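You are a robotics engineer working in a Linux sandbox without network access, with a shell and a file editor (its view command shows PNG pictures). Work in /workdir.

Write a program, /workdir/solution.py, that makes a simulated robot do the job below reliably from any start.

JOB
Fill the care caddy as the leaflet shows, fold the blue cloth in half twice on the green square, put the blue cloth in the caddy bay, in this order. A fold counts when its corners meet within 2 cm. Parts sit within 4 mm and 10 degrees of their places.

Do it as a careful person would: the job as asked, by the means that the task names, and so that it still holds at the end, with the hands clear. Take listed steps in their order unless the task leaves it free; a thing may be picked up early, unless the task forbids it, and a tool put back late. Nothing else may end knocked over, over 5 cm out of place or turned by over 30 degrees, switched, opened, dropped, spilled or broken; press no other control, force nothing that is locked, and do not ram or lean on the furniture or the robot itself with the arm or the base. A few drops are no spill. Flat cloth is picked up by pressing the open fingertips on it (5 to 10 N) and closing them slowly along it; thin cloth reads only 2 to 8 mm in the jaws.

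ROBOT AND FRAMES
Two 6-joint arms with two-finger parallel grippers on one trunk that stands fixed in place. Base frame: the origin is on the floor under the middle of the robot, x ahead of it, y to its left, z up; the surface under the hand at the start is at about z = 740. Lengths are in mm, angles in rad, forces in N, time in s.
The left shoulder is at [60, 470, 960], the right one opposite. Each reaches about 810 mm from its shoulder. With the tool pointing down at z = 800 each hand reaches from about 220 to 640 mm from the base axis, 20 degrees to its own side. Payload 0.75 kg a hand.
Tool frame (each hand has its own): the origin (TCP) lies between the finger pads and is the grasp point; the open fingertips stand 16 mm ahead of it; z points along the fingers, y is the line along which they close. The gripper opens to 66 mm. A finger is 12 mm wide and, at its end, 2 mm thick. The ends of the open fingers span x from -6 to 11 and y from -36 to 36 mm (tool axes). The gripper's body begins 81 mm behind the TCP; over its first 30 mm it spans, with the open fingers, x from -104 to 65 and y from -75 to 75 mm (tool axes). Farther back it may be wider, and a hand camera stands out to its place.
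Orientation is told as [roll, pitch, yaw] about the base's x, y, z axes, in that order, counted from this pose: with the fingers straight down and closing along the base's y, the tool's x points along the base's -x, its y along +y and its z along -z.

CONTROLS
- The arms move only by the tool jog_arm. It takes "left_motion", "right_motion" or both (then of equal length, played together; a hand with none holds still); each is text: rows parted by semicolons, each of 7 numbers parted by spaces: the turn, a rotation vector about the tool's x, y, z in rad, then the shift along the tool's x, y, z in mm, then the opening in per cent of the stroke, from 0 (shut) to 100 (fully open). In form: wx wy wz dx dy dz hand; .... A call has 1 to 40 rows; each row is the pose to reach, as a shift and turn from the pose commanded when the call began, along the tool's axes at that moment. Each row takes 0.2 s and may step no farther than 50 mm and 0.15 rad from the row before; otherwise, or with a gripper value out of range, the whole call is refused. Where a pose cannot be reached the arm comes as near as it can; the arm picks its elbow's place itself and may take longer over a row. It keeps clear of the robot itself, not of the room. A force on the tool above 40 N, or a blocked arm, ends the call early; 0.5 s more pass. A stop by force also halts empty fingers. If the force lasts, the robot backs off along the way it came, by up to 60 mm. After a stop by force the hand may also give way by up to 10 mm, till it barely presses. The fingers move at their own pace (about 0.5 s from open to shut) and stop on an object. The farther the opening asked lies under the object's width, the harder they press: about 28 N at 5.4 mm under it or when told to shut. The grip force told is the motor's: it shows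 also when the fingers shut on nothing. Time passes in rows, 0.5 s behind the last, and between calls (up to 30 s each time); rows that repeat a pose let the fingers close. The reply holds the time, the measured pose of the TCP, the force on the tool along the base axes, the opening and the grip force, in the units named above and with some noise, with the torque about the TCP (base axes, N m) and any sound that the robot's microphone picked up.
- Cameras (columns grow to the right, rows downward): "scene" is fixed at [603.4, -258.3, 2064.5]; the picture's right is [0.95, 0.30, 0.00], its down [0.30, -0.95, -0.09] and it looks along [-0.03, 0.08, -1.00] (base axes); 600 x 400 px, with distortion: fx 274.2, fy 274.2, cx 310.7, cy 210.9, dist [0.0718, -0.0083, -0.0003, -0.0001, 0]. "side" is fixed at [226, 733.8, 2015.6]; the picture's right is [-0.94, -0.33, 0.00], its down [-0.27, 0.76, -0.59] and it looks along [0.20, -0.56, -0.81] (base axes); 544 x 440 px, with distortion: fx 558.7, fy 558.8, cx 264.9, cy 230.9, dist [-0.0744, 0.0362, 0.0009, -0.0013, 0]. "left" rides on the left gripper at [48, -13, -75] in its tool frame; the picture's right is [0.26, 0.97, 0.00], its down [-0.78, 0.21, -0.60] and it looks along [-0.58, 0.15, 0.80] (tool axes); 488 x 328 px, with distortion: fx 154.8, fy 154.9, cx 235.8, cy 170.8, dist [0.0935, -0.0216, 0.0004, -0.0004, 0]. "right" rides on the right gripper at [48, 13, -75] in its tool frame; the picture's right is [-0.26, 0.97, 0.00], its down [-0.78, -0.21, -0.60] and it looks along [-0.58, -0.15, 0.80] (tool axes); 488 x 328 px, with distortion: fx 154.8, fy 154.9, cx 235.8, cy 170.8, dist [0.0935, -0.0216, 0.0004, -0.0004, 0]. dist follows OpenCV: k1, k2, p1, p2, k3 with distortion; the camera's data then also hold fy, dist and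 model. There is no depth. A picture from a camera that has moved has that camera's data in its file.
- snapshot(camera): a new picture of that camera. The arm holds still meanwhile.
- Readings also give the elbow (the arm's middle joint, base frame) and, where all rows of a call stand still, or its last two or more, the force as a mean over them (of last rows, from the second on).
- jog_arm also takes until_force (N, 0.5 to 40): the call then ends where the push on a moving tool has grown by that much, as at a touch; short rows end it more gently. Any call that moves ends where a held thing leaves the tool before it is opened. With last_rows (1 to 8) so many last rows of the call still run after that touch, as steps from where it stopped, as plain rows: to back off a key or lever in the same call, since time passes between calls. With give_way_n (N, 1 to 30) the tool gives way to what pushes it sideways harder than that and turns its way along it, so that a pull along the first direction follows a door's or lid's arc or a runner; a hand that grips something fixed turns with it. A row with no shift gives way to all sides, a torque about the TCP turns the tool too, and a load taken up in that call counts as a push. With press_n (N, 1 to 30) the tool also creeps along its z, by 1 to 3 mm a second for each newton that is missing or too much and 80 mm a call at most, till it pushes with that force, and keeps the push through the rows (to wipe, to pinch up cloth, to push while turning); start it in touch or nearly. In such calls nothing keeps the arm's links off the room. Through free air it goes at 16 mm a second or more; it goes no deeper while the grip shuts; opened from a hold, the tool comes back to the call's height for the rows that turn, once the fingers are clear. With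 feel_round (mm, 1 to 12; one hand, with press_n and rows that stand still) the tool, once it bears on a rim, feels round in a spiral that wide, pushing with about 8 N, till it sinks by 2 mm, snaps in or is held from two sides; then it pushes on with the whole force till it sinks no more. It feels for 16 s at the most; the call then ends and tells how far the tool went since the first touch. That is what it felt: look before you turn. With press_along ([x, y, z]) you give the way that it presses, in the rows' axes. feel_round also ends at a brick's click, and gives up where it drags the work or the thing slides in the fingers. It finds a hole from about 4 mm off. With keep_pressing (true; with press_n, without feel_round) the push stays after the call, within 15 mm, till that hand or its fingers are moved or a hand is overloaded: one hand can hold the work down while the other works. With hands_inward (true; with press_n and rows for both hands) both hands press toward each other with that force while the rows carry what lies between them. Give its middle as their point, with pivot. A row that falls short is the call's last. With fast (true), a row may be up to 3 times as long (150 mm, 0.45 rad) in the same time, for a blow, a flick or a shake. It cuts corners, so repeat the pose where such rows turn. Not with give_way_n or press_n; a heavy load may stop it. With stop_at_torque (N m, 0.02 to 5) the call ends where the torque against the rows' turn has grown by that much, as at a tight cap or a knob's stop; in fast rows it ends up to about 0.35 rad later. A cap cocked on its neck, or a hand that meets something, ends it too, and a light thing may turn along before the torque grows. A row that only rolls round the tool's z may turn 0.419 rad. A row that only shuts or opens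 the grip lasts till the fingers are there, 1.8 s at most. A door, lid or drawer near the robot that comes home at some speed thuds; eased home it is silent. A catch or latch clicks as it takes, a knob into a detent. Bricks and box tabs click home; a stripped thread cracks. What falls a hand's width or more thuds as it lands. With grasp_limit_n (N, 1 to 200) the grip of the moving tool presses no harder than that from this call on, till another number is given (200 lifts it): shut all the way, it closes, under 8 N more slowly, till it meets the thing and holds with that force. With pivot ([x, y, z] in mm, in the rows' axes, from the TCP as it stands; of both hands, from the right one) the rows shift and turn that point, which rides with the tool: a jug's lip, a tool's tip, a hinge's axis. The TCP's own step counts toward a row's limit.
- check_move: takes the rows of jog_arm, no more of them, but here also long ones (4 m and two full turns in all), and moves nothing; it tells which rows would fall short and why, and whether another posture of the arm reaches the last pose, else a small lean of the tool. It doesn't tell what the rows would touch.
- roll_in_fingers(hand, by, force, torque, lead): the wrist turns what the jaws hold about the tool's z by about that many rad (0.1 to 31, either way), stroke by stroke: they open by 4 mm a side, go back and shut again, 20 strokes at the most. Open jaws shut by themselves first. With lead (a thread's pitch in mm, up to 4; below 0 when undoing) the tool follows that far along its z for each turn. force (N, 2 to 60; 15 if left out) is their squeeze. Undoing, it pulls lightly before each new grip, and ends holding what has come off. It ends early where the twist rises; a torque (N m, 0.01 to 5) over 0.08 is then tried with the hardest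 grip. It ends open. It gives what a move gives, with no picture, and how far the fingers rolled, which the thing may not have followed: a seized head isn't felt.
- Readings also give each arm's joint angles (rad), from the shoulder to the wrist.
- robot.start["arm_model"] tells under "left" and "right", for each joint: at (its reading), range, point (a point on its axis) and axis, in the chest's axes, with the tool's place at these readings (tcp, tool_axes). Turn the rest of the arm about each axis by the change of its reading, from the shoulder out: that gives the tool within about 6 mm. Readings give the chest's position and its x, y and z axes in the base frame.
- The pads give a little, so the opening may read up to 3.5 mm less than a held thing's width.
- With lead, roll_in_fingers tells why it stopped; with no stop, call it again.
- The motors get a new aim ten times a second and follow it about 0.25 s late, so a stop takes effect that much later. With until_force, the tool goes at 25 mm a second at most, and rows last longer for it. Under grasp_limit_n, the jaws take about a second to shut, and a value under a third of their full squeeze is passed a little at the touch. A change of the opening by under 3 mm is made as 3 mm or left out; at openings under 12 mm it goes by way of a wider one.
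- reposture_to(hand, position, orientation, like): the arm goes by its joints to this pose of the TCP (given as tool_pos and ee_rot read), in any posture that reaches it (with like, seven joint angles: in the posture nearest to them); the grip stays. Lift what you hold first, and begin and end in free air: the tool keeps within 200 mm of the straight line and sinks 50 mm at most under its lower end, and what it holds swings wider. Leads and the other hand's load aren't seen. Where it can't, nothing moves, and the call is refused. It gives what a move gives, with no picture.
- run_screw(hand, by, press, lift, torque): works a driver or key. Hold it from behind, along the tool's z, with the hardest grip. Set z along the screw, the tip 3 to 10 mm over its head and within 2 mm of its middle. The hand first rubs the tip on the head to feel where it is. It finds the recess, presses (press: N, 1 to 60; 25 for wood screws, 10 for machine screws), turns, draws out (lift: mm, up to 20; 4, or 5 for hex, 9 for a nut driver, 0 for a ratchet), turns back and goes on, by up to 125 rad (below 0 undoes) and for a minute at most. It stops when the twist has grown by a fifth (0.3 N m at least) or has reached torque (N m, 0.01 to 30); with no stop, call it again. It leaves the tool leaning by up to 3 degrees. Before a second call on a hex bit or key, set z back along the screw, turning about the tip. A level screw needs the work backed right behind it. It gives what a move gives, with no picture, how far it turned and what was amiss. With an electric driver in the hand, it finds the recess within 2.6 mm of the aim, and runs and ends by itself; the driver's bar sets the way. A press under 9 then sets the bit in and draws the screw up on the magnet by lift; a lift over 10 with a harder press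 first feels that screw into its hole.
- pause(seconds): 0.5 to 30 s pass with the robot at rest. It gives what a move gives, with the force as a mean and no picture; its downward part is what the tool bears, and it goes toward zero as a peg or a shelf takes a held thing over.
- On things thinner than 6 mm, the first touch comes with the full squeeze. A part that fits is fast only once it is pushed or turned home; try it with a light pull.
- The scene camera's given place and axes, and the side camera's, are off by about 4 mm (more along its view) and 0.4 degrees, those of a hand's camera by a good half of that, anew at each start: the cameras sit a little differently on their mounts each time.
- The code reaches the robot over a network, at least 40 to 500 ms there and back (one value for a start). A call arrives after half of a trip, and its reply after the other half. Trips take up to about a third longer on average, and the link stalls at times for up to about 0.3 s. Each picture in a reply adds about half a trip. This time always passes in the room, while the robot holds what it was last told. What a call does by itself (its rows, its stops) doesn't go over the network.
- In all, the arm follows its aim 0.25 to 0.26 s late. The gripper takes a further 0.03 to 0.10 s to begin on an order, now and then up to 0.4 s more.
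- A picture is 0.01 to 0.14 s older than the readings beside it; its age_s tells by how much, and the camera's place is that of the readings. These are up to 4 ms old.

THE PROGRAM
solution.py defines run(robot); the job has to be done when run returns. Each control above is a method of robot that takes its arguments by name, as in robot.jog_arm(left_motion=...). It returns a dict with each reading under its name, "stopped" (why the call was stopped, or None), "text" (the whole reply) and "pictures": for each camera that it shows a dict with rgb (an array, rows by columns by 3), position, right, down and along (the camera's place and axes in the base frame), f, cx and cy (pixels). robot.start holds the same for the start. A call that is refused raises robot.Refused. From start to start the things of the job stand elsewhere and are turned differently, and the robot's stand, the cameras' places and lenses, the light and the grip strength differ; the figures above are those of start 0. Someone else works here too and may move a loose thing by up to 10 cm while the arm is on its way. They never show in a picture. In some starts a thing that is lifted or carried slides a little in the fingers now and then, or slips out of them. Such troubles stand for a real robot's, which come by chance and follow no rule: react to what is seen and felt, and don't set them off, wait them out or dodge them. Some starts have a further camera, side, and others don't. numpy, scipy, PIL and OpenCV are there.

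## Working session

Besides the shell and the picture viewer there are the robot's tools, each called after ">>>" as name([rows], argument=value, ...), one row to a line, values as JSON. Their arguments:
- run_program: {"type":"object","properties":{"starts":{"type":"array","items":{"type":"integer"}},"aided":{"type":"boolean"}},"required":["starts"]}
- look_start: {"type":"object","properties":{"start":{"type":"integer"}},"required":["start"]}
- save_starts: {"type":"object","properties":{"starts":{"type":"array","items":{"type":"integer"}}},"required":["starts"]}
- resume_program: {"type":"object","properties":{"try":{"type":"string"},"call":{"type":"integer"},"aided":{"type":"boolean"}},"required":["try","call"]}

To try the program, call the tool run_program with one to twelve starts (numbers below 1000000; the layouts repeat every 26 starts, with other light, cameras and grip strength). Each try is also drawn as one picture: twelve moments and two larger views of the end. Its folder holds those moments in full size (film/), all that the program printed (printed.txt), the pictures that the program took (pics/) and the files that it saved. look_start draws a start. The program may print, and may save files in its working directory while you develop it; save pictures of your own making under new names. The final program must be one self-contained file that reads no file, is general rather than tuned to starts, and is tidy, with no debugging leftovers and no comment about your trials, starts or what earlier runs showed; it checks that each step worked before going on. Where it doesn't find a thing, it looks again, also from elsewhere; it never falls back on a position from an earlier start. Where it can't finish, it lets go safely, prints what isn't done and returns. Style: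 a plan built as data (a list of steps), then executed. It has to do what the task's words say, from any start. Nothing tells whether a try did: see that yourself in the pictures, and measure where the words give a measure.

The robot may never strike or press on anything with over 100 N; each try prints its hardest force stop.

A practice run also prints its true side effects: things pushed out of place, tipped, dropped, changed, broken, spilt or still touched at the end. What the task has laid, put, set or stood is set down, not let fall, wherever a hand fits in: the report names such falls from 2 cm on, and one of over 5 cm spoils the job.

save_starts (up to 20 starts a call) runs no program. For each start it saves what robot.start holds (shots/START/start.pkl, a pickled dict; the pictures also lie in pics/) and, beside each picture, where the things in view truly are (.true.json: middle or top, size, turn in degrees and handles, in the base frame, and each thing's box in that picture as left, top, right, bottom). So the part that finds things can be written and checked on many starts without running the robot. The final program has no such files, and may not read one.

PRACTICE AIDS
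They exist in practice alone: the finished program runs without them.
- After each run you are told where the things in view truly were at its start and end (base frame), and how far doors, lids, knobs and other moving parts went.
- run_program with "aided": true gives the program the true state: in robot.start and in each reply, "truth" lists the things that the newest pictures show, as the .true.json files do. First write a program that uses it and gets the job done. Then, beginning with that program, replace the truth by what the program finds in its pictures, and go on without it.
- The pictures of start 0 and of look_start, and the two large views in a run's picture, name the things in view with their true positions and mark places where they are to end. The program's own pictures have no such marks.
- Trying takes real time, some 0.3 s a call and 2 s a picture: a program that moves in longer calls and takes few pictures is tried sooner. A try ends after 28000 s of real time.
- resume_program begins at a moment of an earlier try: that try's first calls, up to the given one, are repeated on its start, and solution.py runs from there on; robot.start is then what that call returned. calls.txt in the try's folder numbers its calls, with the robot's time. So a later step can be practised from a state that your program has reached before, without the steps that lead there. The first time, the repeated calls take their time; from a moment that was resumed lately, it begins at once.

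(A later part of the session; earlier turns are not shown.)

```bash
cd /workdir; cat src/30_picture.py src/50_parts.py; cat dev/full.py dev/wrap.py exp/all.py exp/c1.py
```

```text
# ---------------------------------------------------------------- pictures

def camera_pose(data):
    u, _, vt = np.linalg.svd(np.array([data["right"], data["down"], data["along"]], float).T)
    return pose(data["position"], u @ vt)


def white_of(rgb):
    """How a camera renders the light grey of the table, judged from the pale things in one picture."""
    pixels = rgb.reshape(-1, 3)[::5].astype(np.float32)
    bright, dim = pixels.max(1), pixels.min(1)
    pale = (bright - dim < 0.25 * bright) & (bright < 253)
    if pale.sum() < 200:
        return np.full(3, max(np.percentile(bright, 90), 60), np.float32)
    cast = np.median(pixels[pale & (dim >= np.percentile(dim[pale], 75))], 0)
    return np.float32(cast / cast.mean() * max(np.percentile(dim, 94), 120))


class Picture:
    """A picture with its camera, scaled to make the table white; one from a hand follows its arm's calibration."""

    def __init__(self, data, arm=None):
        self.focal = np.array([data["f"], data.get("fy", data["f"])], float)
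        self.centre = np.array([data["cx"], data["cy"]], float) - 0.5
        self.dist = np.array(data.get("dist", np.zeros(5)), float)
        self.camera = camera_pose(data)
        self.arm = arm
        self.raw = data["rgb"]
        self.size = self.raw.shape[:2]
        if arm:
            self.reading, self.joints, self.width = self.camera @ inverse(arm.told_mount), arm.joints, arm.width
            self.update()
        else:
            self.hidden, self.rgb = np.zeros(self.size, np.uint8), self.raw / white_of(self.raw)

    def update(self):
        self.tool = self.arm.corrected(self.reading, self.joints)
        self.camera = self.tool @ self.arm.true_mount()
        self.hidden, self.rgb = finger_mask(self), self.raw / self.arm.white

    @property
    def eye(self):
        return self.camera[:3, 3]

    def pixels(self, points, camera=None):
        local = apply(inverse(self.camera if camera is None else camera), points)
        depth = np.maximum(local[..., 2], 0.05 * np.hypot(local[..., 0], local[..., 1]) + 1e-6)
        x, y = local[..., 0] / depth, local[..., 1] / depth
        k1, k2, p1, p2, k3 = self.dist
        r2 = np.minimum(x * x + y * y, 3.6)
        gain = 1 + r2 * (k1 + r2 * (k2 + r2 * k3))
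        bent = np.stack([x * gain + 2 * p1 * x * y + p2 * (r2 + 2 * x * x),
                         y * gain + p1 * (r2 + 2 * y * y) + 2 * p2 * x * y], -1)
        return bent * self.focal + self.centre

    def rays(self, pixels):
        flat = (np.asarray(pixels, float).reshape(-1, 2) - self.centre) / self.focal
        flat = cv2.undistortPointsIter(flat[:, None], np.eye(3), self.dist, None, None, (3, 30, 1e-9))[:, 0]
        return unit(np.c_[flat, np.ones(len(flat))] @ self.camera[:3, :3].T)

    def on_plane(self, pixels, z):
        rays = self.rays(pixels)
        return self.eye + rays * (z - self.eye[2]) / np.minimum(rays[:, 2:], -1e-3)

    def sample(self, layer, pixels, outside=0.0):
        flat = pixels.reshape(-1, 2).astype(np.float32)
        count = len(flat)
        flat = np.resize(flat, (count // 1024 + 1, 1024, 2))
        values = cv2.remap(layer, flat, None, cv2.INTER_LINEAR, borderValue=(outside,) * 4)
        return values.reshape(-1, *layer.shape[2:])[:count].reshape(pixels.shape[:-1] + layer.shape[2:])

    def shows(self, pixels):
        return self.sample(self.hidden, pixels, 255) == 0

    def find_edges(self, edges, reach):
        """Look across each expected edge for the place where its colour signal falls off."""
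        at = self.pixels(edges.points)
        along = self.pixels(edges.points + 0.1 * edges.tangents) - at
        across = unit(np.c_[-along[:, 1], along[:, 0]])
        across *= np.sign(np.sum(across * (self.pixels(edges.points + 0.1 * edges.normals) - at), 1))[:, None]
        steps = np.arange(-reach - 1.5, reach + 1.51, 0.25)
        probes = at[:, None] + across[:, None] * steps[:, None]
        signal = np.einsum("nsc,nc->ns", self.sample(self.rgb, probes), edges.colours[:, :3])
        signal = np.maximum(signal + edges.colours[:, 3:], -0.03)
        fall = ndimage.gaussian_filter1d(signal[:, :-8] - signal[:, 8:], 1.5, axis=1)
        steps, rows = steps[4:-4], np.arange(len(at))
        peaks = np.zeros(fall.shape, bool)
        peaks[:, 1:-1] = (fall[:, 1:-1] >= fall[:, :-2]) & (fall[:, 1:-1] > fall[:, 2:])
        best = np.argmax(fall * peaks * np.exp(-0.5 * (steps / reach) ** 2), 1).clip(1, len(steps) - 2)
        before, peak, after = (fall[rows, best + k] for k in (-1, 0, 1))
        offset = steps[best] + 0.25 * np.clip(0.5 * (before - after) / np.minimum(before - 2 * peak + after, -1e-6), -1, 1)
        visible = self.shows(probes[:, ::3]).all(1)
        return EdgeHits(at + across * offset[:, None], across, visible, visible & peaks[rows, best] & (peak > 0.035))


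@dataclass
class Edges:
    """Points on expected edges; each one's colour signal is higher behind its normal than ahead of it."""
    points: np.ndarray
    tangents: np.ndarray
    normals: np.ndarray
    colours: np.ndarray

    @staticmethod
    def of(points, tangents, normals, colour):
        shape = np.shape(points)
        return Edges(*(np.broadcast_to(np.asarray(a, float), shape) for a in (points, tangents, normals)),
                     np.tile(SIGNALS[colour], (shape[0], 1)))

    @staticmethod
    def join(parts):
        return Edges(*(np.vstack(arrays) for arrays in zip(*(vars(part).values() for part in parts))))

    def moved(self, frame):
        axes = frame[:3, :3].T
        return Edges(apply(frame, self.points), self.tangents @ axes, self.normals @ axes, self.colours)

    def only(self, chosen):
        return Edges(*(array[chosen] for array in vars(self).values()))


@dataclass
class EdgeHits:
    pixels: np.ndarray
    across: np.ndarray
    visible: np.ndarray
    found: np.ndarray

    def misses(self, pixels):
        return np.sum((pixels - self.pixels) * self.across, 1)[self.found]


SIGNALS = {                       # weights of red, green, blue and one that make a colour stand out from the table
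    "red": (1.0, -0.6, -0.4, 0), "yellow": (0.5, 0.5, -1.0, 0), "purple": (0.6, -1.1, 0.5, 0),
    "orange": (1.0, 0.0, -1.0, 0), "green": (-1.0, 1.3, -0.3, 0), "blue": (-0.6, -0.4, 1.0, 0),
    "dark": (-0.33, -0.34, -0.33, 1), "light": (0.33, 0.34, 0.33, 0),
}


def signal_of(rgb, colour):
    return rgb @ np.float32(SIGNALS[colour][:3]) + SIGNALS[colour][3]


def rim(centre, radius, colour, count=24):
    around = circle(count)
    return Edges.of(np.asarray(centre) + radius * around, np.cross(UP, around), around, colour)


def rectangle(half_x, half_y, colour, spacing):
    sides = []
    for normal, depth, half in (((1, 0, 0), half_x, half_y), ((-1, 0, 0), half_x, half_y),
                                ((0, 1, 0), half_y, half_x), ((0, -1, 0), half_y, half_x)):
        tangent = np.cross(UP, normal)
        places = np.arange(-half + spacing / 2, half, spacing)[:, None]
        sides.append(Edges.of(depth * np.array(normal) + places * tangent, tangent, normal, colour))
    return Edges.join(sides)


def descend(misses, values, tolerance, rounds=2):
    """Robust least squares for values that are expected within about one of zero."""
    for _ in range(rounds):
        miss = misses(values)
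        if not len(miss):
            break
        slopes = np.array([misses(values + 1e-3 * step) - miss for step in np.eye(len(values))]).T / 1e-3
        weights = 1 / (1 + (miss / (tolerance + np.median(np.abs(miss)))) ** 2) / max(tolerance, 1) ** 2
        normal = slopes.T @ (weights[:, None] * slopes) + np.eye(len(values))
        values = values - np.linalg.solve(normal, slopes.T @ (weights * miss) + values)
    return values


def fit(edges_of, guess, pictures, spread, reaches, axes=np.eye(3)):
    """The pose near the guess at which a thing's edges lie on those in the pictures, and the share that then do.

    edges_of(eye) gives them in its own frame; spread tells how far it may be off along and about the axes (mm, degrees).
    """
    def frame_at(values):
        shift, twist = np.reshape(values * spread, (2, 3)) @ axes.T
        return pose(guess[:3, 3] + shift, turn(np.radians(twist)) @ guess[:3, :3])

    def misses(values):
        frame = frame_at(values)
        return np.concatenate([hits.misses(picture.pixels(apply(frame, points))) for picture, points, hits in terms])

    values = np.zeros(6)
    for reach in reaches:
        terms, frame = [], frame_at(values)
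        for picture in pictures:
            edges = edges_of(apply(inverse(frame), picture.eye))
            terms.append((picture, edges.points, picture.find_edges(edges.moved(frame), reach)))
        values = descend(misses, values, reach / 4)
    visible = sum(hits.visible.sum() for _, _, hits in terms)
    return frame_at(values), np.sum(np.abs(misses(values)) < 0.8) / max(visible, 12)


# ---------------------------------------------------------------- the parts and how they are found

HUES = {"red": (2, 12), "orange": (34, 8), "yellow": (46, 7), "green": (143, 18), "purple": (266, 18),
        "blue": (213, 16)}        # middle and spread, in degrees


def likeness(rgb, colour):
    """How surely each pixel has this colour, from 0 to 1."""
    hue, saturation, value = np.moveaxis(cv2.cvtColor(np.float32(rgb), cv2.COLOR_RGB2HSV), -1, 0)
    if colour == "dark":
        return np.clip((0.6 - value) * 5, 0, 1) * np.clip((0.45 - saturation) * 5, 0, 1)
    middle, spread = HUES[colour]
    return np.exp(-0.5 * (((hue - middle + 180) % 360 - 180) / spread) ** 2) * np.clip((saturation - 0.2) * 5, 0, 1)


@dataclass(eq=False)
class Part:
    """A round thing; its frame has its origin in its foot and z along its axis."""
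    name: str
    profile: list                 # from the foot's middle on: radius, height, colour of the face up to there
    marks: list                   # heights on the axis with the colour that shows there
    bodies: list                  # the cylinders that enclose it: radius, height
    grip: float                   # the height at which it is held
    pose: np.ndarray = None
    home: bool = False

    @property
    def radius(self):
        return self.bodies[0][0]

    @property
    def height(self):
        return self.bodies[-1][1]

    @property
    def upright(self):
        return self.pose[2, 2] > 0.8

    def middle(self, frame=None):
        return apply(self.pose if frame is None else frame, UP * self.grip)

    def blocks(self, frame=None):
        frame = self.pose if frame is None else frame
        return [Block(frame @ pose(UP * height / 2), (radius, height / 2), round=True) for radius, height in self.bodies]

    def edges(self, eye):
        """The outlines of its coloured faces as seen from this point of its frame."""
        corners = np.array([(0, 0)] + [step[:2] for step in self.profile], float)
        colours = [step[2] for step in self.profile]
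        slopes = unit(np.diff(corners, axis=0))
        around, found = circle(28), []

        def at(direction, section):
            return section[0] * direction + section[1] * UP

        def facing(k):
            return np.sum(unit(eye - at(around, corners[k])) * at(around, (slopes[k, 1], -slopes[k, 0])), 1)

        for k, colour in enumerate(colours):
            if colour is None:
                continue
            for other, corner, sign in ((k - 1, k, -1), (k + 1, k + 1, 1)):
                if 0 <= other < len(colours):
                    rim_points = Edges.of(at(around, corners[corner]), np.cross(UP, around), sign * at(around, slopes[k]), colour)
                    found.append(rim_points.only((facing(k) > 0) & (facing(other) <= 0) if colours[other] == colour else
                                                 facing(k) > 0.2))
            (radius, height), (outward, upward) = corners[k], slopes[k]
            across = upward * np.hypot(*eye[:2])
            towards = radius * upward + (eye[2] - height) * outward
            if abs(towards) < 0.9 * abs(across):
                for side in (-1, 1):
                    direction = level(bearing(eye) + side * np.degrees(np.arccos(towards / across)))
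                    count = int(norm(corners[k + 1] - corners[k]) / 2.5)
                    points = np.linspace(at(direction, corners[k]), at(direction, corners[k + 1]), count + 2)[1:-1]
                    found.append(Edges.of(points, at(direction, slopes[k]), at(direction, (upward, -outward)), colour))
        return Edges.join(found)


def make_parts():
    parts = [
        Part("tub", [(22.2, 0, None), (22.2, 17, None), (22.2, 36, "green"), (22.2, 46.4, None), (17.9, 46.4, None),
                     (0, 46.4, "orange")], [(25, "green"), (46, "orange")], [(22, 48)], 38),
        Part("lid", [(23.9, 0.5, "green"), (23.9, 13, "green"), (0, 13, "green")], [(7, "green")], [(24, 13)], 6.5),
        Part("bottle", [(15.9, 0, "orange"), (15.9, 19.7, "orange"), (15.9, 47, None), (15.9, 54.3, "orange"),
                        (5.8, 69.2, "orange"), (0, 69.2, None)], [(8, "orange"), (58, "orange")], [(16, 66), (7, 90)], 45),
        Part("cap", [(9, 0, "dark"), (9, 21, "dark"), (6.5, 25, "dark"), (0, 25, "dark")],
             [(6, "dark"), (19, "dark")], [(9, 25)], 13)]
    parts += [Part(colour, [(9.8, 0, colour), (9.8, 49.4, colour), (4.6, 54.3, colour), (0, 54.3, colour)],
                   [(10, colour), (27, colour), (44, colour)], [(10, 54), (bristles, 107)], 45)
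              for colour, bristles in zip(RING_COLOURS, (8.5, 6.5, 4.5))]
    return {part.name: part for part in parts}


def lying_pose(part, heading):
    return pose(UP * part.radius, turn([0, 0, np.radians(heading)]) @ turn([0, np.pi / 2, 0]))


def resting_spread(frame, across=8.0):
    """How far a thing that stands or lies on something may be off a guess."""
    return (across, across, 1.5, 0.7, 0.7, 0.0) if frame[2, 2] > 0.8 else (across, across, 1.5, 1.5, 1.5, 15.0)


def candidates(part, pictures, grid, count=5):
    """The poses on the grid at which the part's colours show on its axis and not beside it."""
    step, slices = grid[1, 0, 0] - grid[0, 0, 0], {}

    def seen(colour, point):
        height = round(point[2])
        if (colour, height) not in slices:
            total, views = 0, 0
            for picture in pictures:
                pixels = picture.pixels(grid + UP * height)
                weight = picture.shows(pixels) / np.sum((grid - picture.eye) ** 2, -1) * 300 ** 2
                total, views = total + weight * picture.sample(likeness(picture.rgb, colour), pixels), views + weight
            slices[colour, height] = ndimage.gaussian_filter(total / (views + 0.2), part.radius / 3 / step)
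        return np.roll(slices[colour, height], -np.round(point[:2] / step).astype(int), (0, 1))

    found = []
    for frames in ([np.eye(4)], [lying_pose(part, heading) for heading in range(0, 360, 20)]):
        frames = [shifted(frame, -part.middle(frame) * [1, 1, 0]) for frame in frames]
        scores = []
        for frame in frames:
            beside = [way for way in circle(8) @ frame[:3, :3].T if abs(way[2]) < 0.1]
            scores.append(np.mean([seen(colour, mark) - np.mean([seen(colour, mark + (part.radius + 8) * way) for way in beside], 0)
                                   for height, colour in part.marks for mark in [apply(frame, UP * height)]], 0))
        best, which = np.max(scores, 0), np.argmax(scores, 0)
        peaks = np.argwhere((best == ndimage.maximum_filter(best, int(25 / step))) & (best > max(0.06, 0.3 * best.max())))
        for i, j in sorted(peaks, key=lambda peak: -best[tuple(peak)])[:count]:
            found.append(shifted(frames[which[i, j]], grid[i, j]))
    return found


def agreement(part, frame, pictures):
    """The share of the part's outline that shows as an edge with its colour just inside and another just outside."""
    fitting = visible = 0
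    for picture in pictures:
        edges = part.edges(apply(inverse(frame), picture.eye)).moved(frame)
        if not len(edges.points):
            continue
        hits, at = picture.find_edges(edges, 1.5), picture.pixels(edges.points)
        sides = picture.sample(picture.rgb, np.array([at - 1.5 * hits.across, at + 2.5 * hits.across]))
        inside, outside = sum(likeness(sides, colour) * np.all(edges.colours == SIGNALS[colour], 1)
                              for colour in {step[2] for step in part.profile if step[2]})
        close = np.abs(np.sum((at - hits.pixels) * hits.across, 1)) < 1.0
        weight = (200 / max(norm(picture.eye - frame[:3, 3]), 200)) ** 2
        fitting += weight * np.sum(hits.found * close * np.clip(2 * (inside - outside), 0, 1))
        visible += weight * hits.visible.sum()
    return fitting / max(visible, 12)


def end_for_end(part, frame):
    """A lying part's pose with its coloured length turned round."""
    middle = np.mean([height for height, _ in part.marks])
    return frame @ pose(2 * middle * UP, np.diag([1.0, -1.0, -1.0]))


def right_way_round(part, frame, pictures):
    """From -1 to 1, how surely a lying cap's black mouth or a brush's bristles are at the end where the pose has them."""
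    votes = 0.0
    for picture, (sign, way) in itertools.product(pictures, ((1, frame), (-1, end_for_end(part, frame)))):
        if part.name == "cap":
            facing = unit(way[:3, 3] - picture.eye) @ way[:3, 2]
            patches = picture.pixels(apply(way, np.vstack([2 * circle(8), 4.5 * circle(8)])[:, None] + 1.5 * circle(4)))
            body = picture.pixels(apply(way, 4 * circle(4)[:, None] + np.arange(8, 21, 2)[:, None] * UP))
            if facing > 0.35 and picture.shows(patches).all() and picture.shows(body).all():
                darkest = picture.sample(picture.rgb, patches).mean((1, 2)).min() / np.median(picture.sample(picture.rgb, body))
                votes += sign * 3 * (facing - 0.25) * np.clip((0.45 - darkest) * 6, -0.7, 1)
        elif part.name in RING_COLOURS:
            axis = apply(way, np.arange(76, 102, 3)[:, None] * UP)
            aside = 13 * unit(np.cross(axis - picture.eye, way[:3, 2]))
            pixels = picture.pixels(np.array([axis, axis + aside, axis - aside]))
            if picture.shows(pixels).all():
                on, *beside = picture.sample(picture.rgb, pixels)
                votes += sign * 2 * np.median(np.min(np.linalg.norm(beside - on, axis=-1), 0))
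    return float(np.clip(votes, -1, 1))


def search(part, pictures, grid):
    """The part's possible poses in these pictures with their scores, the best first."""
    results = []
    for guess in candidates(part, pictures, grid):
        pair = []
        for frame in [guess] if guess[2, 2] > 0.5 else [guess, end_for_end(part, guess)]:
            frame, _ = fit(part.edges, frame, pictures, resting_spread(frame), (5, 4, 3, 2, 1.5))
            score = agreement(part, frame, pictures)
            pair.append((score + 0.3 * (frame[2, 2] < 0.5) * right_way_round(part, frame, pictures), score, frame))
        results.append(max(pair, key=lambda option: option[0])[1:])
    return sorted(results, key=lambda result: -result[0] - 0.1 * (result[1][2, 2] > 0.5 and part.name != "cap"))


"""Hooks that log the finished program's estimates against the truth (aided runs only)."""
from dev.view import *
import lib,pickle,os,glob
from dev.fold import enh,ri
from dev.filllib import errors,final,NAMES
lib.DEBUG=lambda *a:None
S=dict(order=None,shots=[])
def offset(b): return (b.square[:3,3]-b.robot.truth['green square']['top'])*[1,1,0]
def corners(b): return np.array(b.robot.truth['blue cloth']['own_corners'])+offset(b)
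def true_cloth(b):
    c=corners(b)[S['order']]; return Cloth(c[:2].copy(),c[2:].copy())
def js(a): return str(ri(a)).replace(' ','')
def note(b,tag):
    if 'blue cloth' not in b.robot.truth: return
    c=corners(b); k=b.cloth; t=b.robot.truth['blue cloth']
    if tag.startswith('open'):
        S['order']=[int(np.argmin(np.linalg.norm(c-q,axis=1))) for q in np.vstack([k.lower,k.upper])]
        print('  R',tag,'err',js((np.vstack([k.lower,k.upper])-c[S['order']])[:,:2]),'top',t['top_z']-TABLE)
    elif tag=='strip':
        T=true_cloth(b); print('  R strip true A',js(T.gap(0)),'B',js(T.gap(1)),'seen',js(k.gap(0)),js(k.gap(1)),'err',js((np.vstack([k.upper,k.lower])-np.vstack([T.upper,T.lower]))[:,:2]),'DC %.0f top %.0f'%(norm(T.lower[0]-T.lower[1]),t['top_z']-TABLE))
    elif tag=='stack':
        d=c[:,None]-c[None]; o=c[S['order']]; bay=lib.bay_frame(b)[:3,3]
        print('  R stack spread %.0f/%.0f'%(np.linalg.norm(d[...,:2],axis=2).max(),np.linalg.norm(d,axis=2).max()),'DCAB',js(o-on_table(o[[1,3]].mean(0))),'top %.0f open %s'%(t['top_z']-TABLE,t['lies_open']),'from bay',js((np.mean(t['corners'],0)+offset(b)-bay)[:2]))
lib.NOTE=note
def checkpoint(b,name):
    pickle.dump(S['order'],open('order.pkl','wb')); b.robot.checkpoint((b,S['order']),name)
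lib.CHECKPOINT=checkpoint
lib.REPORT=lambda b: b.robot.truth and print('  survey',errors(b))
_look=Arm.look
def look(arm):
    p=_look(arm); t=arm.robot.truth.get('blue cloth'); S['shots'].append((len(arm.robot.log)+arm.robot.base,p,t)); return p
Arm.look=look
def start_number(): return int(os.getcwd().split('start')[-1])
def restore(robot,run,name,which=-1):
    import re
    d=f'/workdir/runs/{run:03d}_start{start_number()}'; n=[int(m) for m in re.findall(rf'== checkpoint (\d+) .*{name}',open(d+'/full.txt').read())][which]
    b,S['order']=robot.restore(f'{d}/ck_{n:04d}.pkl'); b.robot=b.left.robot=b.right.robot=robot; return b
def logged(f):
    def run(robot):
        try: f(robot)
        finally:
            for _,p,_ in S['shots']: p.rgb=None
            pickle.dump((S['shots'],S['order']),open('looks.pkl','wb'))
    return run
def looks(run):
    shots,order=pickle.load(open(f'/workdir/runs/{run}/looks.pkl','rb'))
    for _,p,_ in shots: p.update()
    return shots,order
def results(pattern,also=()):
    for l in sorted(glob.glob('/workdir/runs/'+pattern),key=lambda r:int(r.split('_start')[1])):
        print('==',l.split('_start')[1]); print('\n'.join(t.strip()[2*t.startswith('  R'):] for t in open(l+'/full.txt') if t.startswith(('  R',*also)) or 'Error' in t or 'Refused' in t or 'Trouble' in t or t.startswith(('Stopped','looking','the '))))
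import pickle, time, sys, traceback, glob, os
import numpy as np
np.set_printoptions(linewidth=200,suppress=True,precision=1)
class Rec:
    def __init__(s,robot): s._r=robot; s.start=robot.start; s.Refused=robot.Refused; s.log=[]; s.base=0; s.truth={t['name']:t for t in robot.start.get('truth',[])}
    def __reduce__(s): return (dict,())
    def __getattr__(s,n):
        if n.startswith('_'): raise AttributeError(n)
        def call(**kw):
            r=getattr(s._r,n)(**kw); s.log.append((n,kw,r))
            for t in r.get('truth',[]) or []: s.truth[t['name']]=t
            extra=[l for l in r['text'].split('\n') if not l.startswith(('left_','right_','chest','clock','left joints','right joints','taken','stops so far'))]
            if extra or r['stopped']: print('   [%d]'%(s.base+len(s.log)),r['stopped'],extra)
            return r
        return call
    def checkpoint(s,state,name=''):
        import lib
        n=s.base+len(s.log); print(f'== checkpoint {n} {name}')
        pickle.dump((n,state,s.truth,s.log[-1][2].get('clock')),open(f'ck_{n:04d}.pkl','wb'))
    def restore(s,path):
        s.base,state,s.truth,_=pickle.load(open(path,'rb')); return state
class Tee:
    """Everything goes to full.txt; only lines that are not indented (or all, with VERBOSE) go to the console."""
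    def __init__(s,out): s.out=out; s.f=open('full.txt','w'); s.buf=''
    def write(s,t):
        s.f.write(t); s.f.flush(); s.buf+=t
        while '\n' in s.buf:
            l,s.buf=s.buf.split('\n',1)
            if VERBOSE[0] or not l.startswith((' ','==')) or l.startswith('  File'): s.out.write(l+'\n')
    def flush(s): s.out.flush()
VERBOSE=[False]
def recorded(f):
    def g(robot):
        r=Rec(robot); t=time.time(); out=sys.stdout; sys.stdout=Tee(out)
        try: f(r)
        except Exception: traceback.print_exc(file=sys.stdout)
        finally: pickle.dump((r.start,r.log),open('log.pkl','wb')); print(' calls %d wall %.0f cpu %.0f'%(len(r.log),time.time()-t,time.process_time())); sys.stdout=out
    return g
from dev.full import *
def main(robot):
    lib.run(robot)
run=logged(main)
from dev.full import *
def main(robot):
    CHECKPOINT=lib.CHECKPOINT; b=Bench(robot); b.calibrate(); CHECKPOINT(b,'calibrated'); fold_once(b); CHECKPOINT(b,'tidy'); fold_again(b); CHECKPOINT(b,'two')
run=logged(main)
```

```bash
cd /workdir; cat dev/peeks.py; cat /tmp/e1.py | head -40; grep -n "def unfold" -A22 dev/fold.py; for s in 1 5 7 8 18 24 27 31 33 34 44 50; do echo "== $s"; grep "  R" runs/096_start$s/full.txt | cut -c1-190; done
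```

```text
from dev.lab2 import *
import glob
def order_of(run):
    return pickle.load(open(sorted(glob.glob(run+'/ck_*.pkl'))[0],'rb'))[1][2]
def peeks(pattern):
    out=[]
    for r in sorted(glob.glob(f'/workdir/runs/{pattern}/shots.pkl')):
        run=os.path.dirname(r); order=order_of(run)
        for t in pickle.load(open(r,'rb'))[0]:
            if t[0].startswith('peek') and t[0][5] in 'AB':
                A,D,B,C=t[3][order]; y=flat(D-C); x=np.cross(y,UP)
                out.append((run[-11:].split('/')[-1]+' '+t[0][5:],t[1],*((A,D,x,-y) if t[0][5]=='A' else (B,C,x,y)),norm(D-C)))
    return out
from dev.peeks import *
from dev.est import *
import sys,time
P=pickle.load(open('/tmp/peeks.pkl','rb')); P=[p for p in P if norm(p[2]-p[3])<50 and (p[0].startswith('096') or p[0].endswith(('one','Rd')))]
def run(show=False):
    rng=np.random.default_rng(0); E=[]; ims=[]
    for name,p,t,b,u,v,_ in P:
        guess=b+rng.normal(0,5,3); inw=level(bearing(u+v)+rng.normal(0,3))
        T,B,(outline,line,path,wedge)=find_corners(p,guess,inw,top_guess=(0,0,30.) if name.endswith('one') else (0,0,12.))
        e=[[(q@u),(q@v)] for q in (T-t,B-b,T-B-t+b)]; E.append(e)
        if show and norm(e[2])>show:
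            im=cv2.resize(np.dstack([90+line*90]*3).clip(0,255).astype(np.uint8),None,fx=1.6,fy=3.2,interpolation=cv2.INTER_NEAREST); px=lambda s,d:(int((d-INWARD[0]+.5)*1.6),int((s-ACROSS[0]+1)*1.6))
            for c,col in((outline,(0,160,0)),(path,(0,200,255)),(wedge,(255,0,255))):
                for s,d in zip(ACROSS,c): cv2.circle(im,px(s,d),0,col,-1)
            for q,c,r in((t,(0,255,255),4),(b,(0,0,255),4),(T,(0,255,255),1),(B,(0,0,255),1)): cv2.circle(im,px((q-guess)@np.cross(UP,inw),(q-guess)@inw),r,c,1)
            ims.append(label(np.ascontiguousarray(im.transpose(1,0,2)[::-1][:230]),name[9:]+' %.0f'%norm(e[2])))
    E=np.array(E); one=np.array([p[0].endswith('one') for p in P])
    if ims: grid(ims[:28],7)
    return E,one
if __name__=='__main__':
    t=time.time(); E,one=run(7); print(len(E),time.time()-t)
    for m in(one,~one): print(m.sum(),'mean',E[m].mean(0).round(1).tolist(),'median',np.median(np.linalg.norm(E[m],axis=2),0).round(1),'90%',np.percentile(np.linalg.norm(E[m],axis=2),90,axis=0).round(1))
108:    def unfold(s):
109-        A,D,B,C=s.order; c=s.known(); o,x,y=s.frame1(c)
110-        s.carry(c[A],unit(x-y),s.frame1,[[65,-9,141,342,2],[188,12,86,319,-12],[244,0,101,384,3],[300,150,30,415,3]],'undo',129,track=False,tilt=0)
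111-        for k in range(3):
112-            bad,j,home=s.stray(); c=s.known(); d=(home-c[j])*[1,1,0]
113-            if bad<40 and norm(d)<18 and s.truth['top_z']<TABLE+14: return True
114-            if bad>70 or norm(d)<18: return False
115-            n=unit(d); out=flat(home-c[(j+2)%4]); inw=-(out-2*(out@n)*n); fr=(c[j]*[1,1,0]+[0,0,TABLE],n,np.cross(UP,n)); L=norm(d); a=bearing(inw)-bearing(n); e=near(bearing(out)-bearing(n),a)
116-            s.carry(c[j],inw,lambda c:fr,[[L*.3,0,30+L*.35,a,0],[L*.7,0,30+L*.35,e,0],[L-10*np.cos(np.radians(e)),-10*np.sin(np.radians(e)),18,e,10]],'fix',110,track=False,tilt=0 if c[j,2]>TABLE+2 else 2)
117-        return False
118-    def save(s):
119-        ims=[t[2] for t in s.shots if t[2] is not None]; ims and grid(ims,6,'shots.png'); pickle.dump((s.shots,s.data),open('shots.pkl','wb'))
120-def top_view(s,p,q,c,tag,half=70,res=.6):
121-    xr,yr=(q[0]-half,q[0]+half),(q[1]-half,q[1]+half); im=enh(top(p,xr,yr,res,TABLE+2))
122-    for v in c: cv2.circle(im,top_px(p.on_plane(p.pixels(v),TABLE+2)[0],xr,yr,res),2,(0,0,255),1)
123-    s.shots[-1]=(tag,p,label(im,f'{s.start} {tag}'),c,s.truth['top_z'])
124-def close(s,q,inw,tag,h=42):
125-    R=s.R; T=tool_pose(np.r_[(q-inw*(48*h/91+12))[:2],TABLE+h+16],bearing(inw)+12); R.opening=66
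126-    if norm((R.tool[:3,3]-T[:3,3])[:2])>40: rise(R,820); R.swing(at_height(T,820))
127-    R.swing(T); c=s.now(tag); top_view(s,s.shots[-1][1],q+30*inw,c,tag); return c
128-def whole(s,tag,at=None,depth=140):
129-    R=s.R; at=s.known().mean(0) if at is None else at; R.opening=66; rise(R,830); R.swing(tool_pose([at[0]-depth/2+5,at[1]-8,935+depth/4],0,-22,10)); c=s.now(tag)
130-    top_view(s,s.shots[-1][1],at+[30,0,0],c,tag,175,1.5); return c
== 1
  R one A [2, 13] B [-7, 12] top 20 crease [140, 142, 144, 144, 140, 140, 140] drift [3, 16] -0
  R fixB pull w2.1 A [2, 11] B [8, -6] top 18 crease [140, 138, 140, 142, 142, 142, 138] drift [2, 14] 0
  R   w 2.4 in hand [[-1, -3, 3], [4, 2, 10]] slack 30
  R two spread 15/20 z [15, 13, 2, 1] top 54 open 0.27 ADBC [[-1,-12,15],[-6,-9,13],[-4,3,2],[4,-3,1]] drift [7, -2]
  R   corner at 93, w 5.6 slack 16 spread 17/20 z [13, 13, 2, 1] top 34 open 0.26
  R   w 3.1 spread 17/20 z [13, 13, 3, 1] top 46 open 0.25
  R drag P0 spread 15/20 z [15, 13, 2, 1] top 54 open 0.27 -> spread 18/21 z [13, 14, 3, 1] top 32 open 0.27 mid [-45, 8] yaw 3
== 5
  R one A [9, 10] B [-17, 16] top 20 crease [140, 144, 144, 140, 134, 132, 132] drift [6, 18] -2
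  R fixB pull w1.9 A [7, 8] B [5, -3] top 18 crease [140, 144, 144, 144, 142, 144, 138] drift [0, 8] -2
  R   w 2.9 in hand [[-1, -2, 14], [-3, -3, 7]] slack 24
  R two spread 10/14 z [11, 7, 2, 1] top 24 open 0.28 ADBC [[-4,-8,11],[1,-5,7],[-1,2,2],[1,-2,1]] drift [5, -3]
  R   corner at 101, w 6.1 slack 9 spread 11/14 z [10, 7, 2, 1] top 37 open 0.27
  R   w 3.6 spread 13/16 z [12, 11, 2, 1] top 33 open 0.27
  R drag P1 spread 10/14 z [11, 7, 2, 1] top 24 open 0.28 -> spread 13/16 z [12, 12, 2, 1] top 31 open 0.28 mid [-54, 12] yaw -8
== 7
  R one A [-13, 15] B [-29, 10] top 21 crease [126, 126, 126, 128, 130, 124, 122] drift [10, 24] -9
  R fixB pull w2.2 A [-19, 19] B [-2, -10] top 17 crease [126, 128, 128, 128, 130, 134, 140] drift [6, 19] -8
  R fixA pull w2.2 A [-12, 13] B [-7, -6] top 20 crease [128, 128, 128, 128, 130, 132, 136] drift [6, 40] -12
  R fixA pull w2.2 A [-9, 9] B [-11, -3] top 20 crease [130, 128, 126, 126, 130, 128, 132] drift [9, 56] -14
  R   slid {'A': array([-9,  8]), 'B': array([-11,  -2])}
  R   w 2.5 in hand [[-2, -4, 15], [8, 5, 15]] slack 30
  R two spread 19/22 z [13, 5, 2, 1] top 24 open 0.3 ADBC [[-7,-11,13],[-10,-2,5],[-1,-5,2],[1,5,1]] drift [6, -5]
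  R   corner at 104, w 7.8 slack 16 spread 19/22 z [13, 5, 2, 1] top 28 open 0.27
  R   w 6.9 spread 19/22 z [13, 8, 2, 1] top 34 open 0.28
  R drag P2 spread 19/22 z [13, 5, 2, 1] top 24 open 0.3 -> spread 19/22 z [13, 8, 2, 1] top 30 open 0.3 mid [-63, 14] yaw 4
== 8
  R one A [5, 59] B [29, 22] top 42 crease [126, 132, 142, 146, 156, 160, 158] drift [-3, 22] -4
  R fixA pull w1.9 A [27, 18] B [27, 23] top 37 crease [144, 144, 142, 142, 146, 152, 152] drift [-10, 29] -1
  R fixB lift w3.7 A [22, 24] B [24, 14] top 35 crease [88, 144, 140, 140, 140, 148, 148] drift [-26, 11] -9
  R fixB lift w3.2 A [20, 25] B [15, -5] top 33 crease [0, 140, 138, 132, 130, 134, 134] drift [-36, 11] -17
  R   slid {'A': array([18, 29]), 'B': array([32,  9])}
  R   w 8.1 in hand [[-6, -13, 8], [5, 0, 0]] slack 30
  R two spread 265/265 z [3, 1, 12, 4] top 26 open 0.54 ADBC [[234,9,3],[261,5,1],[3,16,12],[-3,-16,4]] drift [-1, 0]
  R   corner at 82, w 8.7 slack 24 spread 273/273 z [3, 1, 14, 3] top 25 open 0.52
  R   w 2.0 spread 264/264 z [3, 1, 11, 3] top 40 open 0.42
  R drag P0 spread 265/265 z [3, 1, 12, 4] top 26 open 0.54 -> spread 265/265 z [3, 1, 13, 2] top 43 open 0.46 mid [-6, 19] yaw -29
== 18
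  R one A [10, 11] B [-30, 1] top 35 crease [88, 98, 110, 122, 128, 124, 120] drift [4, 17] -3
  R fixB big w2.0 A [-4, 20] B [-14, -10] top 33 crease [88, 98, 110, 122, 128, 124, 124] drift [2, 15] -4
  R fixB push w2.2 A [-5, 21] B [-16, -7] top 33 crease [88, 98, 110, 124, 128, 124, 124] drift [8, 10] 2
  R fixB push w2.0 A [-14, 27] B [-10, -24] top 33 crease [86, 96, 108, 120, 126, 122, 126] drift [10, 8] 2
  R   w 2.0 in hand [[-7, -23, 1], [5, 5, 12]] slack 21
  R two spread 181/181 z [23, 1, 1, 1] top 51 open 0.37 ADBC [[16,4,23],[168,-27,1],[-12,-5,1],[12,5,1]] drift [0, -1]
  R   corner at 87, w 2.8 slack 3 spread 182/182 z [24, 1, 1, 1] top 46 open 0.34
  R   w 2.0 spread 159/159 z [24, 1, 1, 1] top 43 open 0.33
  R drag P1 spread 181/181 z [23, 1, 1, 1] top 51 open 0.37 -> spread 159/159 z [24, 1, 1, 1] top 40 open 0.36 mid [-61, -19] yaw 19
== 24
  R one A [-25, 8] B [-35, -2] top 19 crease [126, 124, 124, 122, 122, 124, 120] drift [10, 27] -5
  R fixB push w1.9 A [-33, 16] B [3, -4] top 22 crease [126, 122, 120, 120, 122, 124, 120] drift [11, 22] -3
  R fixA pull w2.1 A [-7, 1] B [-32, 13] top 18 crease [134, 130, 130, 132, 128, 126, 120] drift [10, 32] -5
  R fixB pull w1.9 A [-29, 29] B [-5, -6] top 19 crease [126, 126, 130, 132, 132, 128, 134] drift [10, 29] -4
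== 27
  R one A [-4, 5] B [-23, 1] top 19 crease [130, 128, 126, 128, 130, 126, 126] drift [6, 9] -0
  R fixB big w2.5 A [-16, 23] B [-1, -10] top 17 crease [124, 126, 126, 128, 130, 132, 138] drift [6, 6] 1
  R fixA pull w2.5 A [1, 11] B [-12, 1] top 20 crease [138, 132, 130, 130, 130, 128, 130] drift [4, 24] -1
  R   w 2.3 in hand [[-1, -5, 10], [3, 0, 13]] slack 26
  R two spread 14/21 z [18, 8, 1, 1] top 34 open 0.3 ADBC [[6,-4,18],[1,4,8],[-1,-7,1],[1,7,1]] drift [-2, -2]
  R   corner at 102, w 6.8 slack 13 spread 15/20 z [16, 7, 1, 1] top 36 open 0.26
  R   w 4.1 spread 16/21 z [17, 7, 1, 1] top 43 open 0.27
  R drag P0 spread 14/21 z [18, 8, 1, 1] top 34 open 0.3 -> spread 16/21 z [17, 7, 1, 1] top 34 open 0.3 mid [-51, 9] yaw 4
== 31
  R one A [-17, 8] B [-30, 4] top 16 crease [124, 124, 124, 128, 128, 124, 122] drift [10, 22] -6
  R fixB push w2.0 A [-18, 10] B [-19, 7] top 17 crease [124, 124, 126, 130, 132, 126, 124] drift [17, 8] 1
  R fixB push w2.4 A [-21, 11] B [-3, -8] top 19 crease [122, 124, 124, 126, 130, 124, 126] drift [20, 4] 3
  R fixA pull w1.9 A [-13, 8] B [-15, -3] top 18 crease [128, 124, 126, 128, 130, 124, 124] drift [17, 21] 0
  R   w 2.0 in hand [[-6, -6, 5], [6, 7, 2]] slack 24
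  R two spread 21/23 z [14, 7, 1, 1] top 30 open 0.3 ADBC [[-4,-10,14],[-11,10,7],[0,-8,1],[0,8,1]] drift [2, -4]
  R   corner at 101, w 5.4 slack 6 spread 21/23 z [14, 7, 1, 1] top 35 open 0.28
  R   w 4.9 spread 19/23 z [14, 8, 1, 1] top 35 open 0.29
  R drag P1 spread 21/23 z [14, 7, 1, 1] top 30 open 0.3 -> spread 19/23 z [14, 8, 1, 1] top 33 open 0.3 mid [-58, 14] yaw 3
== 33
  R one A [-3, 5] B [-21, 5] top 20 crease [136, 130, 128, 128, 130, 128, 128] drift [8, 12] -3
  R fixB push w2.0 A [-6, 9] B [-9, 0] top 20 crease [136, 130, 130, 130, 130, 128, 130] drift [8, -1] 1
  R   w 2.4 in hand [[-1, -3, 5], [8, 7, 3]] slack 30
  R two spread 18/20 z [16, 7, 1, 1] top 37 open 0.27 ADBC [[3,-4,16],[-7,11,7],[0,-6,1],[0,6,1]] drift [1, -3]
  R   corner at 102, w 3.7 slack 18 spread 18/19 z [16, 7, 1, 1] top 39 open 0.26
  R   w 3.7 spread 17/19 z [16, 7, 1, 1] top 41 open 0.26
  R drag P2 spread 18/20 z [16, 7, 1, 1] top 37 open 0.27 -> spread 16/18 z [16, 7, 1, 1] top 36 open 0.29 mid [-54, -1] yaw 13
== 34
  R one A [0, 5] B [-22, 10] top 19 crease [140, 136, 134, 132, 132, 128, 126] drift [1, 6] -2
  R fixB pull w2.4 A [-16, 21] B [-4, -10] top 18 crease [128, 128, 128, 128, 130, 132, 138] drift [0, 0] -2
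  R fixA pull w2.4 A [4, 10] B [-11, -1] top 21 crease [140, 136, 134, 132, 130, 130, 132] drift [-5, 20] -4
  R   w 3.6 in hand [[0, 0, 3], [5, 3, 13]] slack 24
  R two spread 15/25 z [21, 8, 1, 1] top 33 open 0.29 ADBC [[-2,8,21],[-4,8,8],[1,-7,1],[-1,7,1]] drift [0, -11]
  R   corner at 104, w 4.4 slack 13 spread 16/25 z [21, 8, 1, 1] top 36 open 0.26
  R   w 4.1 spread 15/25 z [21, 8, 1, 1] top 40 open 0.26
  R drag P0 spread 15/25 z [21, 8, 1, 1] top 33 open 0.29 -> spread 15/25 z [21, 8, 1, 1] top 33 open 0.28 mid [-61, 9] yaw 3
== 44
  R one A [15, 11] B [3, 8] top 17 crease [140, 144, 144, 146, 146, 142, 138] drift [0, 24] -2
  R fixA pull w2.2 A [15, -1] B [2, 6] top 17 crease [136, 136, 140, 142, 142, 140, 138] drift [-8, 30] 2
  R fixA pull w2.0 A [10, -2] B [4, 5] top 17 crease [132, 136, 138, 140, 142, 138, 138] drift [-16, 32] 7
  R   w 3.6 in hand [[2, 2, 0], [-4, -3, 0]] slack 19
  R two spread 19/25 z [22, 14, 3, 1] top 52 open 0.27 ADBC [[11,1,22],[16,-8,14],[2,1,3],[-2,-1,1]] drift [-8, 0]
  R   corner at 97, w 0.0 slack -1 spread 27/28 z [22, 10, 3, 1] top 34 open 0.27
  R   w 0.0 spread 28/30 z [21, 10, 3, 1] top 29 open 0.28
  R drag P1 spread 19/25 z [22, 14, 3, 1] top 52 open 0.27 -> spread 28/30 z [21, 10, 3, 1] top 29 open 0.28 mid [-142, -49] yaw 3
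== 50
  R one A [6, 17] B [-2, -1] top 19 crease [138, 138, 138, 136, 134, 136, 132] drift [3, 22] -0
  R fixA pull w1.9 A [9, 6] B [-1, -2] top 19 crease [134, 134, 136, 132, 132, 136, 132] drift [-2, 36] -0
  R   w 2.8 in hand [[5, 3, 7], [2, -1, 14]] slack 18
  R two spread 5/16 z [17, 8, 3, 1] top 52 open 0.27 ADBC [[3,1,17],[4,-2,8],[-1,0,3],[1,0,1]] drift [-2, 0]
  R   corner at 92, w 7.4 slack 5 spread 5/16 z [16, 7, 3, 1] top 41 open 0.25
  R   w 5.9 spread 6/15 z [16, 7, 3, 1] top 50 open 0.25
  R drag P2 spread 5/16 z [17, 8, 3, 1] top 52 open 0.27 -> spread 13/16 z [17, 9, 3, 1] top 38 open 0.27 mid [-43, 10] yaw -0
```

```bash
cd /workdir; ls -la sim | head -50; for d in runs/053_*; do echo "== $d"; grep -v "^   \[" $d/full.txt | grep -iv "^   \|checkpoint" | cut -c1-160 | head -14; done | head -120; nproc
```

```text
total 178148
drwxr-xr-x  2 agent agent     4096 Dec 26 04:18 .
drwxr-xr-x 13 agent agent     4096 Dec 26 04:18 ..
-rw-r--r--  1 agent agent    11732 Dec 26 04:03 cloth.py
-rw-r--r--  1 agent agent     1546 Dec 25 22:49 cma.py
-rw-r--r--  1 agent agent  3121730 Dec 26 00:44 ep044.pkl
-rw-r--r--  1 agent agent    83017 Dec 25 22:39 ep2.pkl
-rw-r--r--  1 agent agent  2559260 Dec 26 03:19 epall.pkl
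-rw-r--r--  1 agent agent   106505 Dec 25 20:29 episodes.pkl
-rw-r--r--  1 agent agent     2146 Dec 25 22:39 episodes.py
-rw-r--r--  1 agent agent      545 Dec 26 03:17 eps.py
-rw-r--r--  1 agent agent      887 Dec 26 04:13 f2.log
-rw-r--r--  1 agent agent     1618 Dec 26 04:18 fast.py
-rw-r--r--  1 agent agent     2078 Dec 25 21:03 fit.py
-rw-r--r--  1 agent agent     3324 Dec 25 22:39 fit2.py
-rw-r--r--  1 agent agent      244 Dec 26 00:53 fit3.pkl
-rw-r--r--  1 agent agent      939 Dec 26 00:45 fit3.py
-rw-r--r--  1 agent agent      916 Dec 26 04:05 fit4.py
-rw-r--r--  1 agent agent      376 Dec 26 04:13 fit4f2.pkl
-rw-r--r--  1 agent agent      418 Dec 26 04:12 fit4l0.pkl
-rw-r--r--  1 agent agent     1997 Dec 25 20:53 fold.py
-rw-r--r--  1 agent agent     5057 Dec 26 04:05 g.py
-rw-r--r--  1 agent agent     2100 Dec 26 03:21 g15.log
-rw-r--r--  1 agent agent     2091 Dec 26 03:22 g17.log
-rw-r--r--  1 agent agent     2337 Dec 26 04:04 g2.log
-rw-r--r--  1 agent agent     2339 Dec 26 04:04 g3.log
-rw-r--r--  1 agent agent      895 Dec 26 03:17 grid1.py
-rw-r--r--  1 agent agent      448 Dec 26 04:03 grid2.py
-rw-r--r--  1 agent agent     7145 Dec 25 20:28 jit.py
-rw-r--r--  1 agent agent      946 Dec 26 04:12 l0.log
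-rw-r--r--  1 agent agent     1310 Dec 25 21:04 o1.py
-rw-r--r--  1 agent agent      628 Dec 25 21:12 o1_corner.pkl
-rw-r--r--  1 agent agent      316 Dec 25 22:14 o2.pkl
-rw-r--r--  1 agent agent     1247 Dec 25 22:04 o2.py
-rw-r--r--  1 agent agent      316 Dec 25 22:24 o3.pkl
-rw-r--r--  1 agent agent     2012 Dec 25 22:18 o3.py
-rw-r--r--  1 agent agent     1480 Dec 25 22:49 o4.py
-rw-r--r--  1 agent agent      356 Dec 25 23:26 o4H.pkl
-rw-r--r--  1 agent agent      356 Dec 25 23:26 o4S.pkl
-rw-r--r--  1 agent agent     2313 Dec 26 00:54 o5.py
-rw-r--r--  1 agent agent      300 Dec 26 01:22 o5one.pkl
-rw-r--r--  1 agent agent      380 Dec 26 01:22 o5two.pkl
-rw-r--r--  1 agent agent     1431 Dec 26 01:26 o6.py
-rw-r--r--  1 agent agent      300 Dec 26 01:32 o6mid.pkl
-rw-r--r--  1 agent agent      300 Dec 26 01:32 o6quarter.pkl
-rw-r--r--  1 agent agent     3041 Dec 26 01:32 o7.py
-rw-r--r--  1 agent agent      268 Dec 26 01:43 o7a.pkl
-rw-r--r--  1 agent agent      268 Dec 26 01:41 o7b.pkl
-rw-r--r--  1 agent agent     1426 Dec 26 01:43 o8.py
-rw-r--r--  1 agent agent      316 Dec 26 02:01 o8a.pkl
== runs/053_start1
calibrated on 17 pictures; 86% of the left camera's edges fit, 75% of the right camera's edges fit
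ONE back 20 [[17, -5], [3, -1]] 17.0
calls 88 wall 226 cpu 7
== runs/053_start18
calibrated on 17 pictures; 85% of the left camera's edges fit, 72% of the right camera's edges fit
ONE back 0 [[-1, -17], [114, 20]] 31.0
calls 92 wall 263 cpu 7
== runs/053_start24
calibrated on 17 pictures; 89% of the left camera's edges fit, 73% of the right camera's edges fit
ONE back 0 [[5, -29], [-8, 3]] 38.0
calls 75 wall 217 cpu 7
== runs/053_start5
calibrated on 17 pictures; 89% of the left camera's edges fit, 66% of the right camera's edges fit
ONE back 20 [[40, 0], [-1, 9]] 34.0
calls 121 wall 260 cpu 7
== runs/053_start7
calibrated on 17 pictures; 88% of the left camera's edges fit, 78% of the right camera's edges fit
ONE back 20 [[1, -27], [-12, 33]] 32.0
calls 91 wall 228 cpu 7
== runs/053_start8
calibrated on 17 pictures; 78% of the left camera's edges fit, 84% of the right camera's edges fit
ONE back 0 [[63, 2], [18, 9]] 33.0
calls 81 wall 227 cpu 7
2
```

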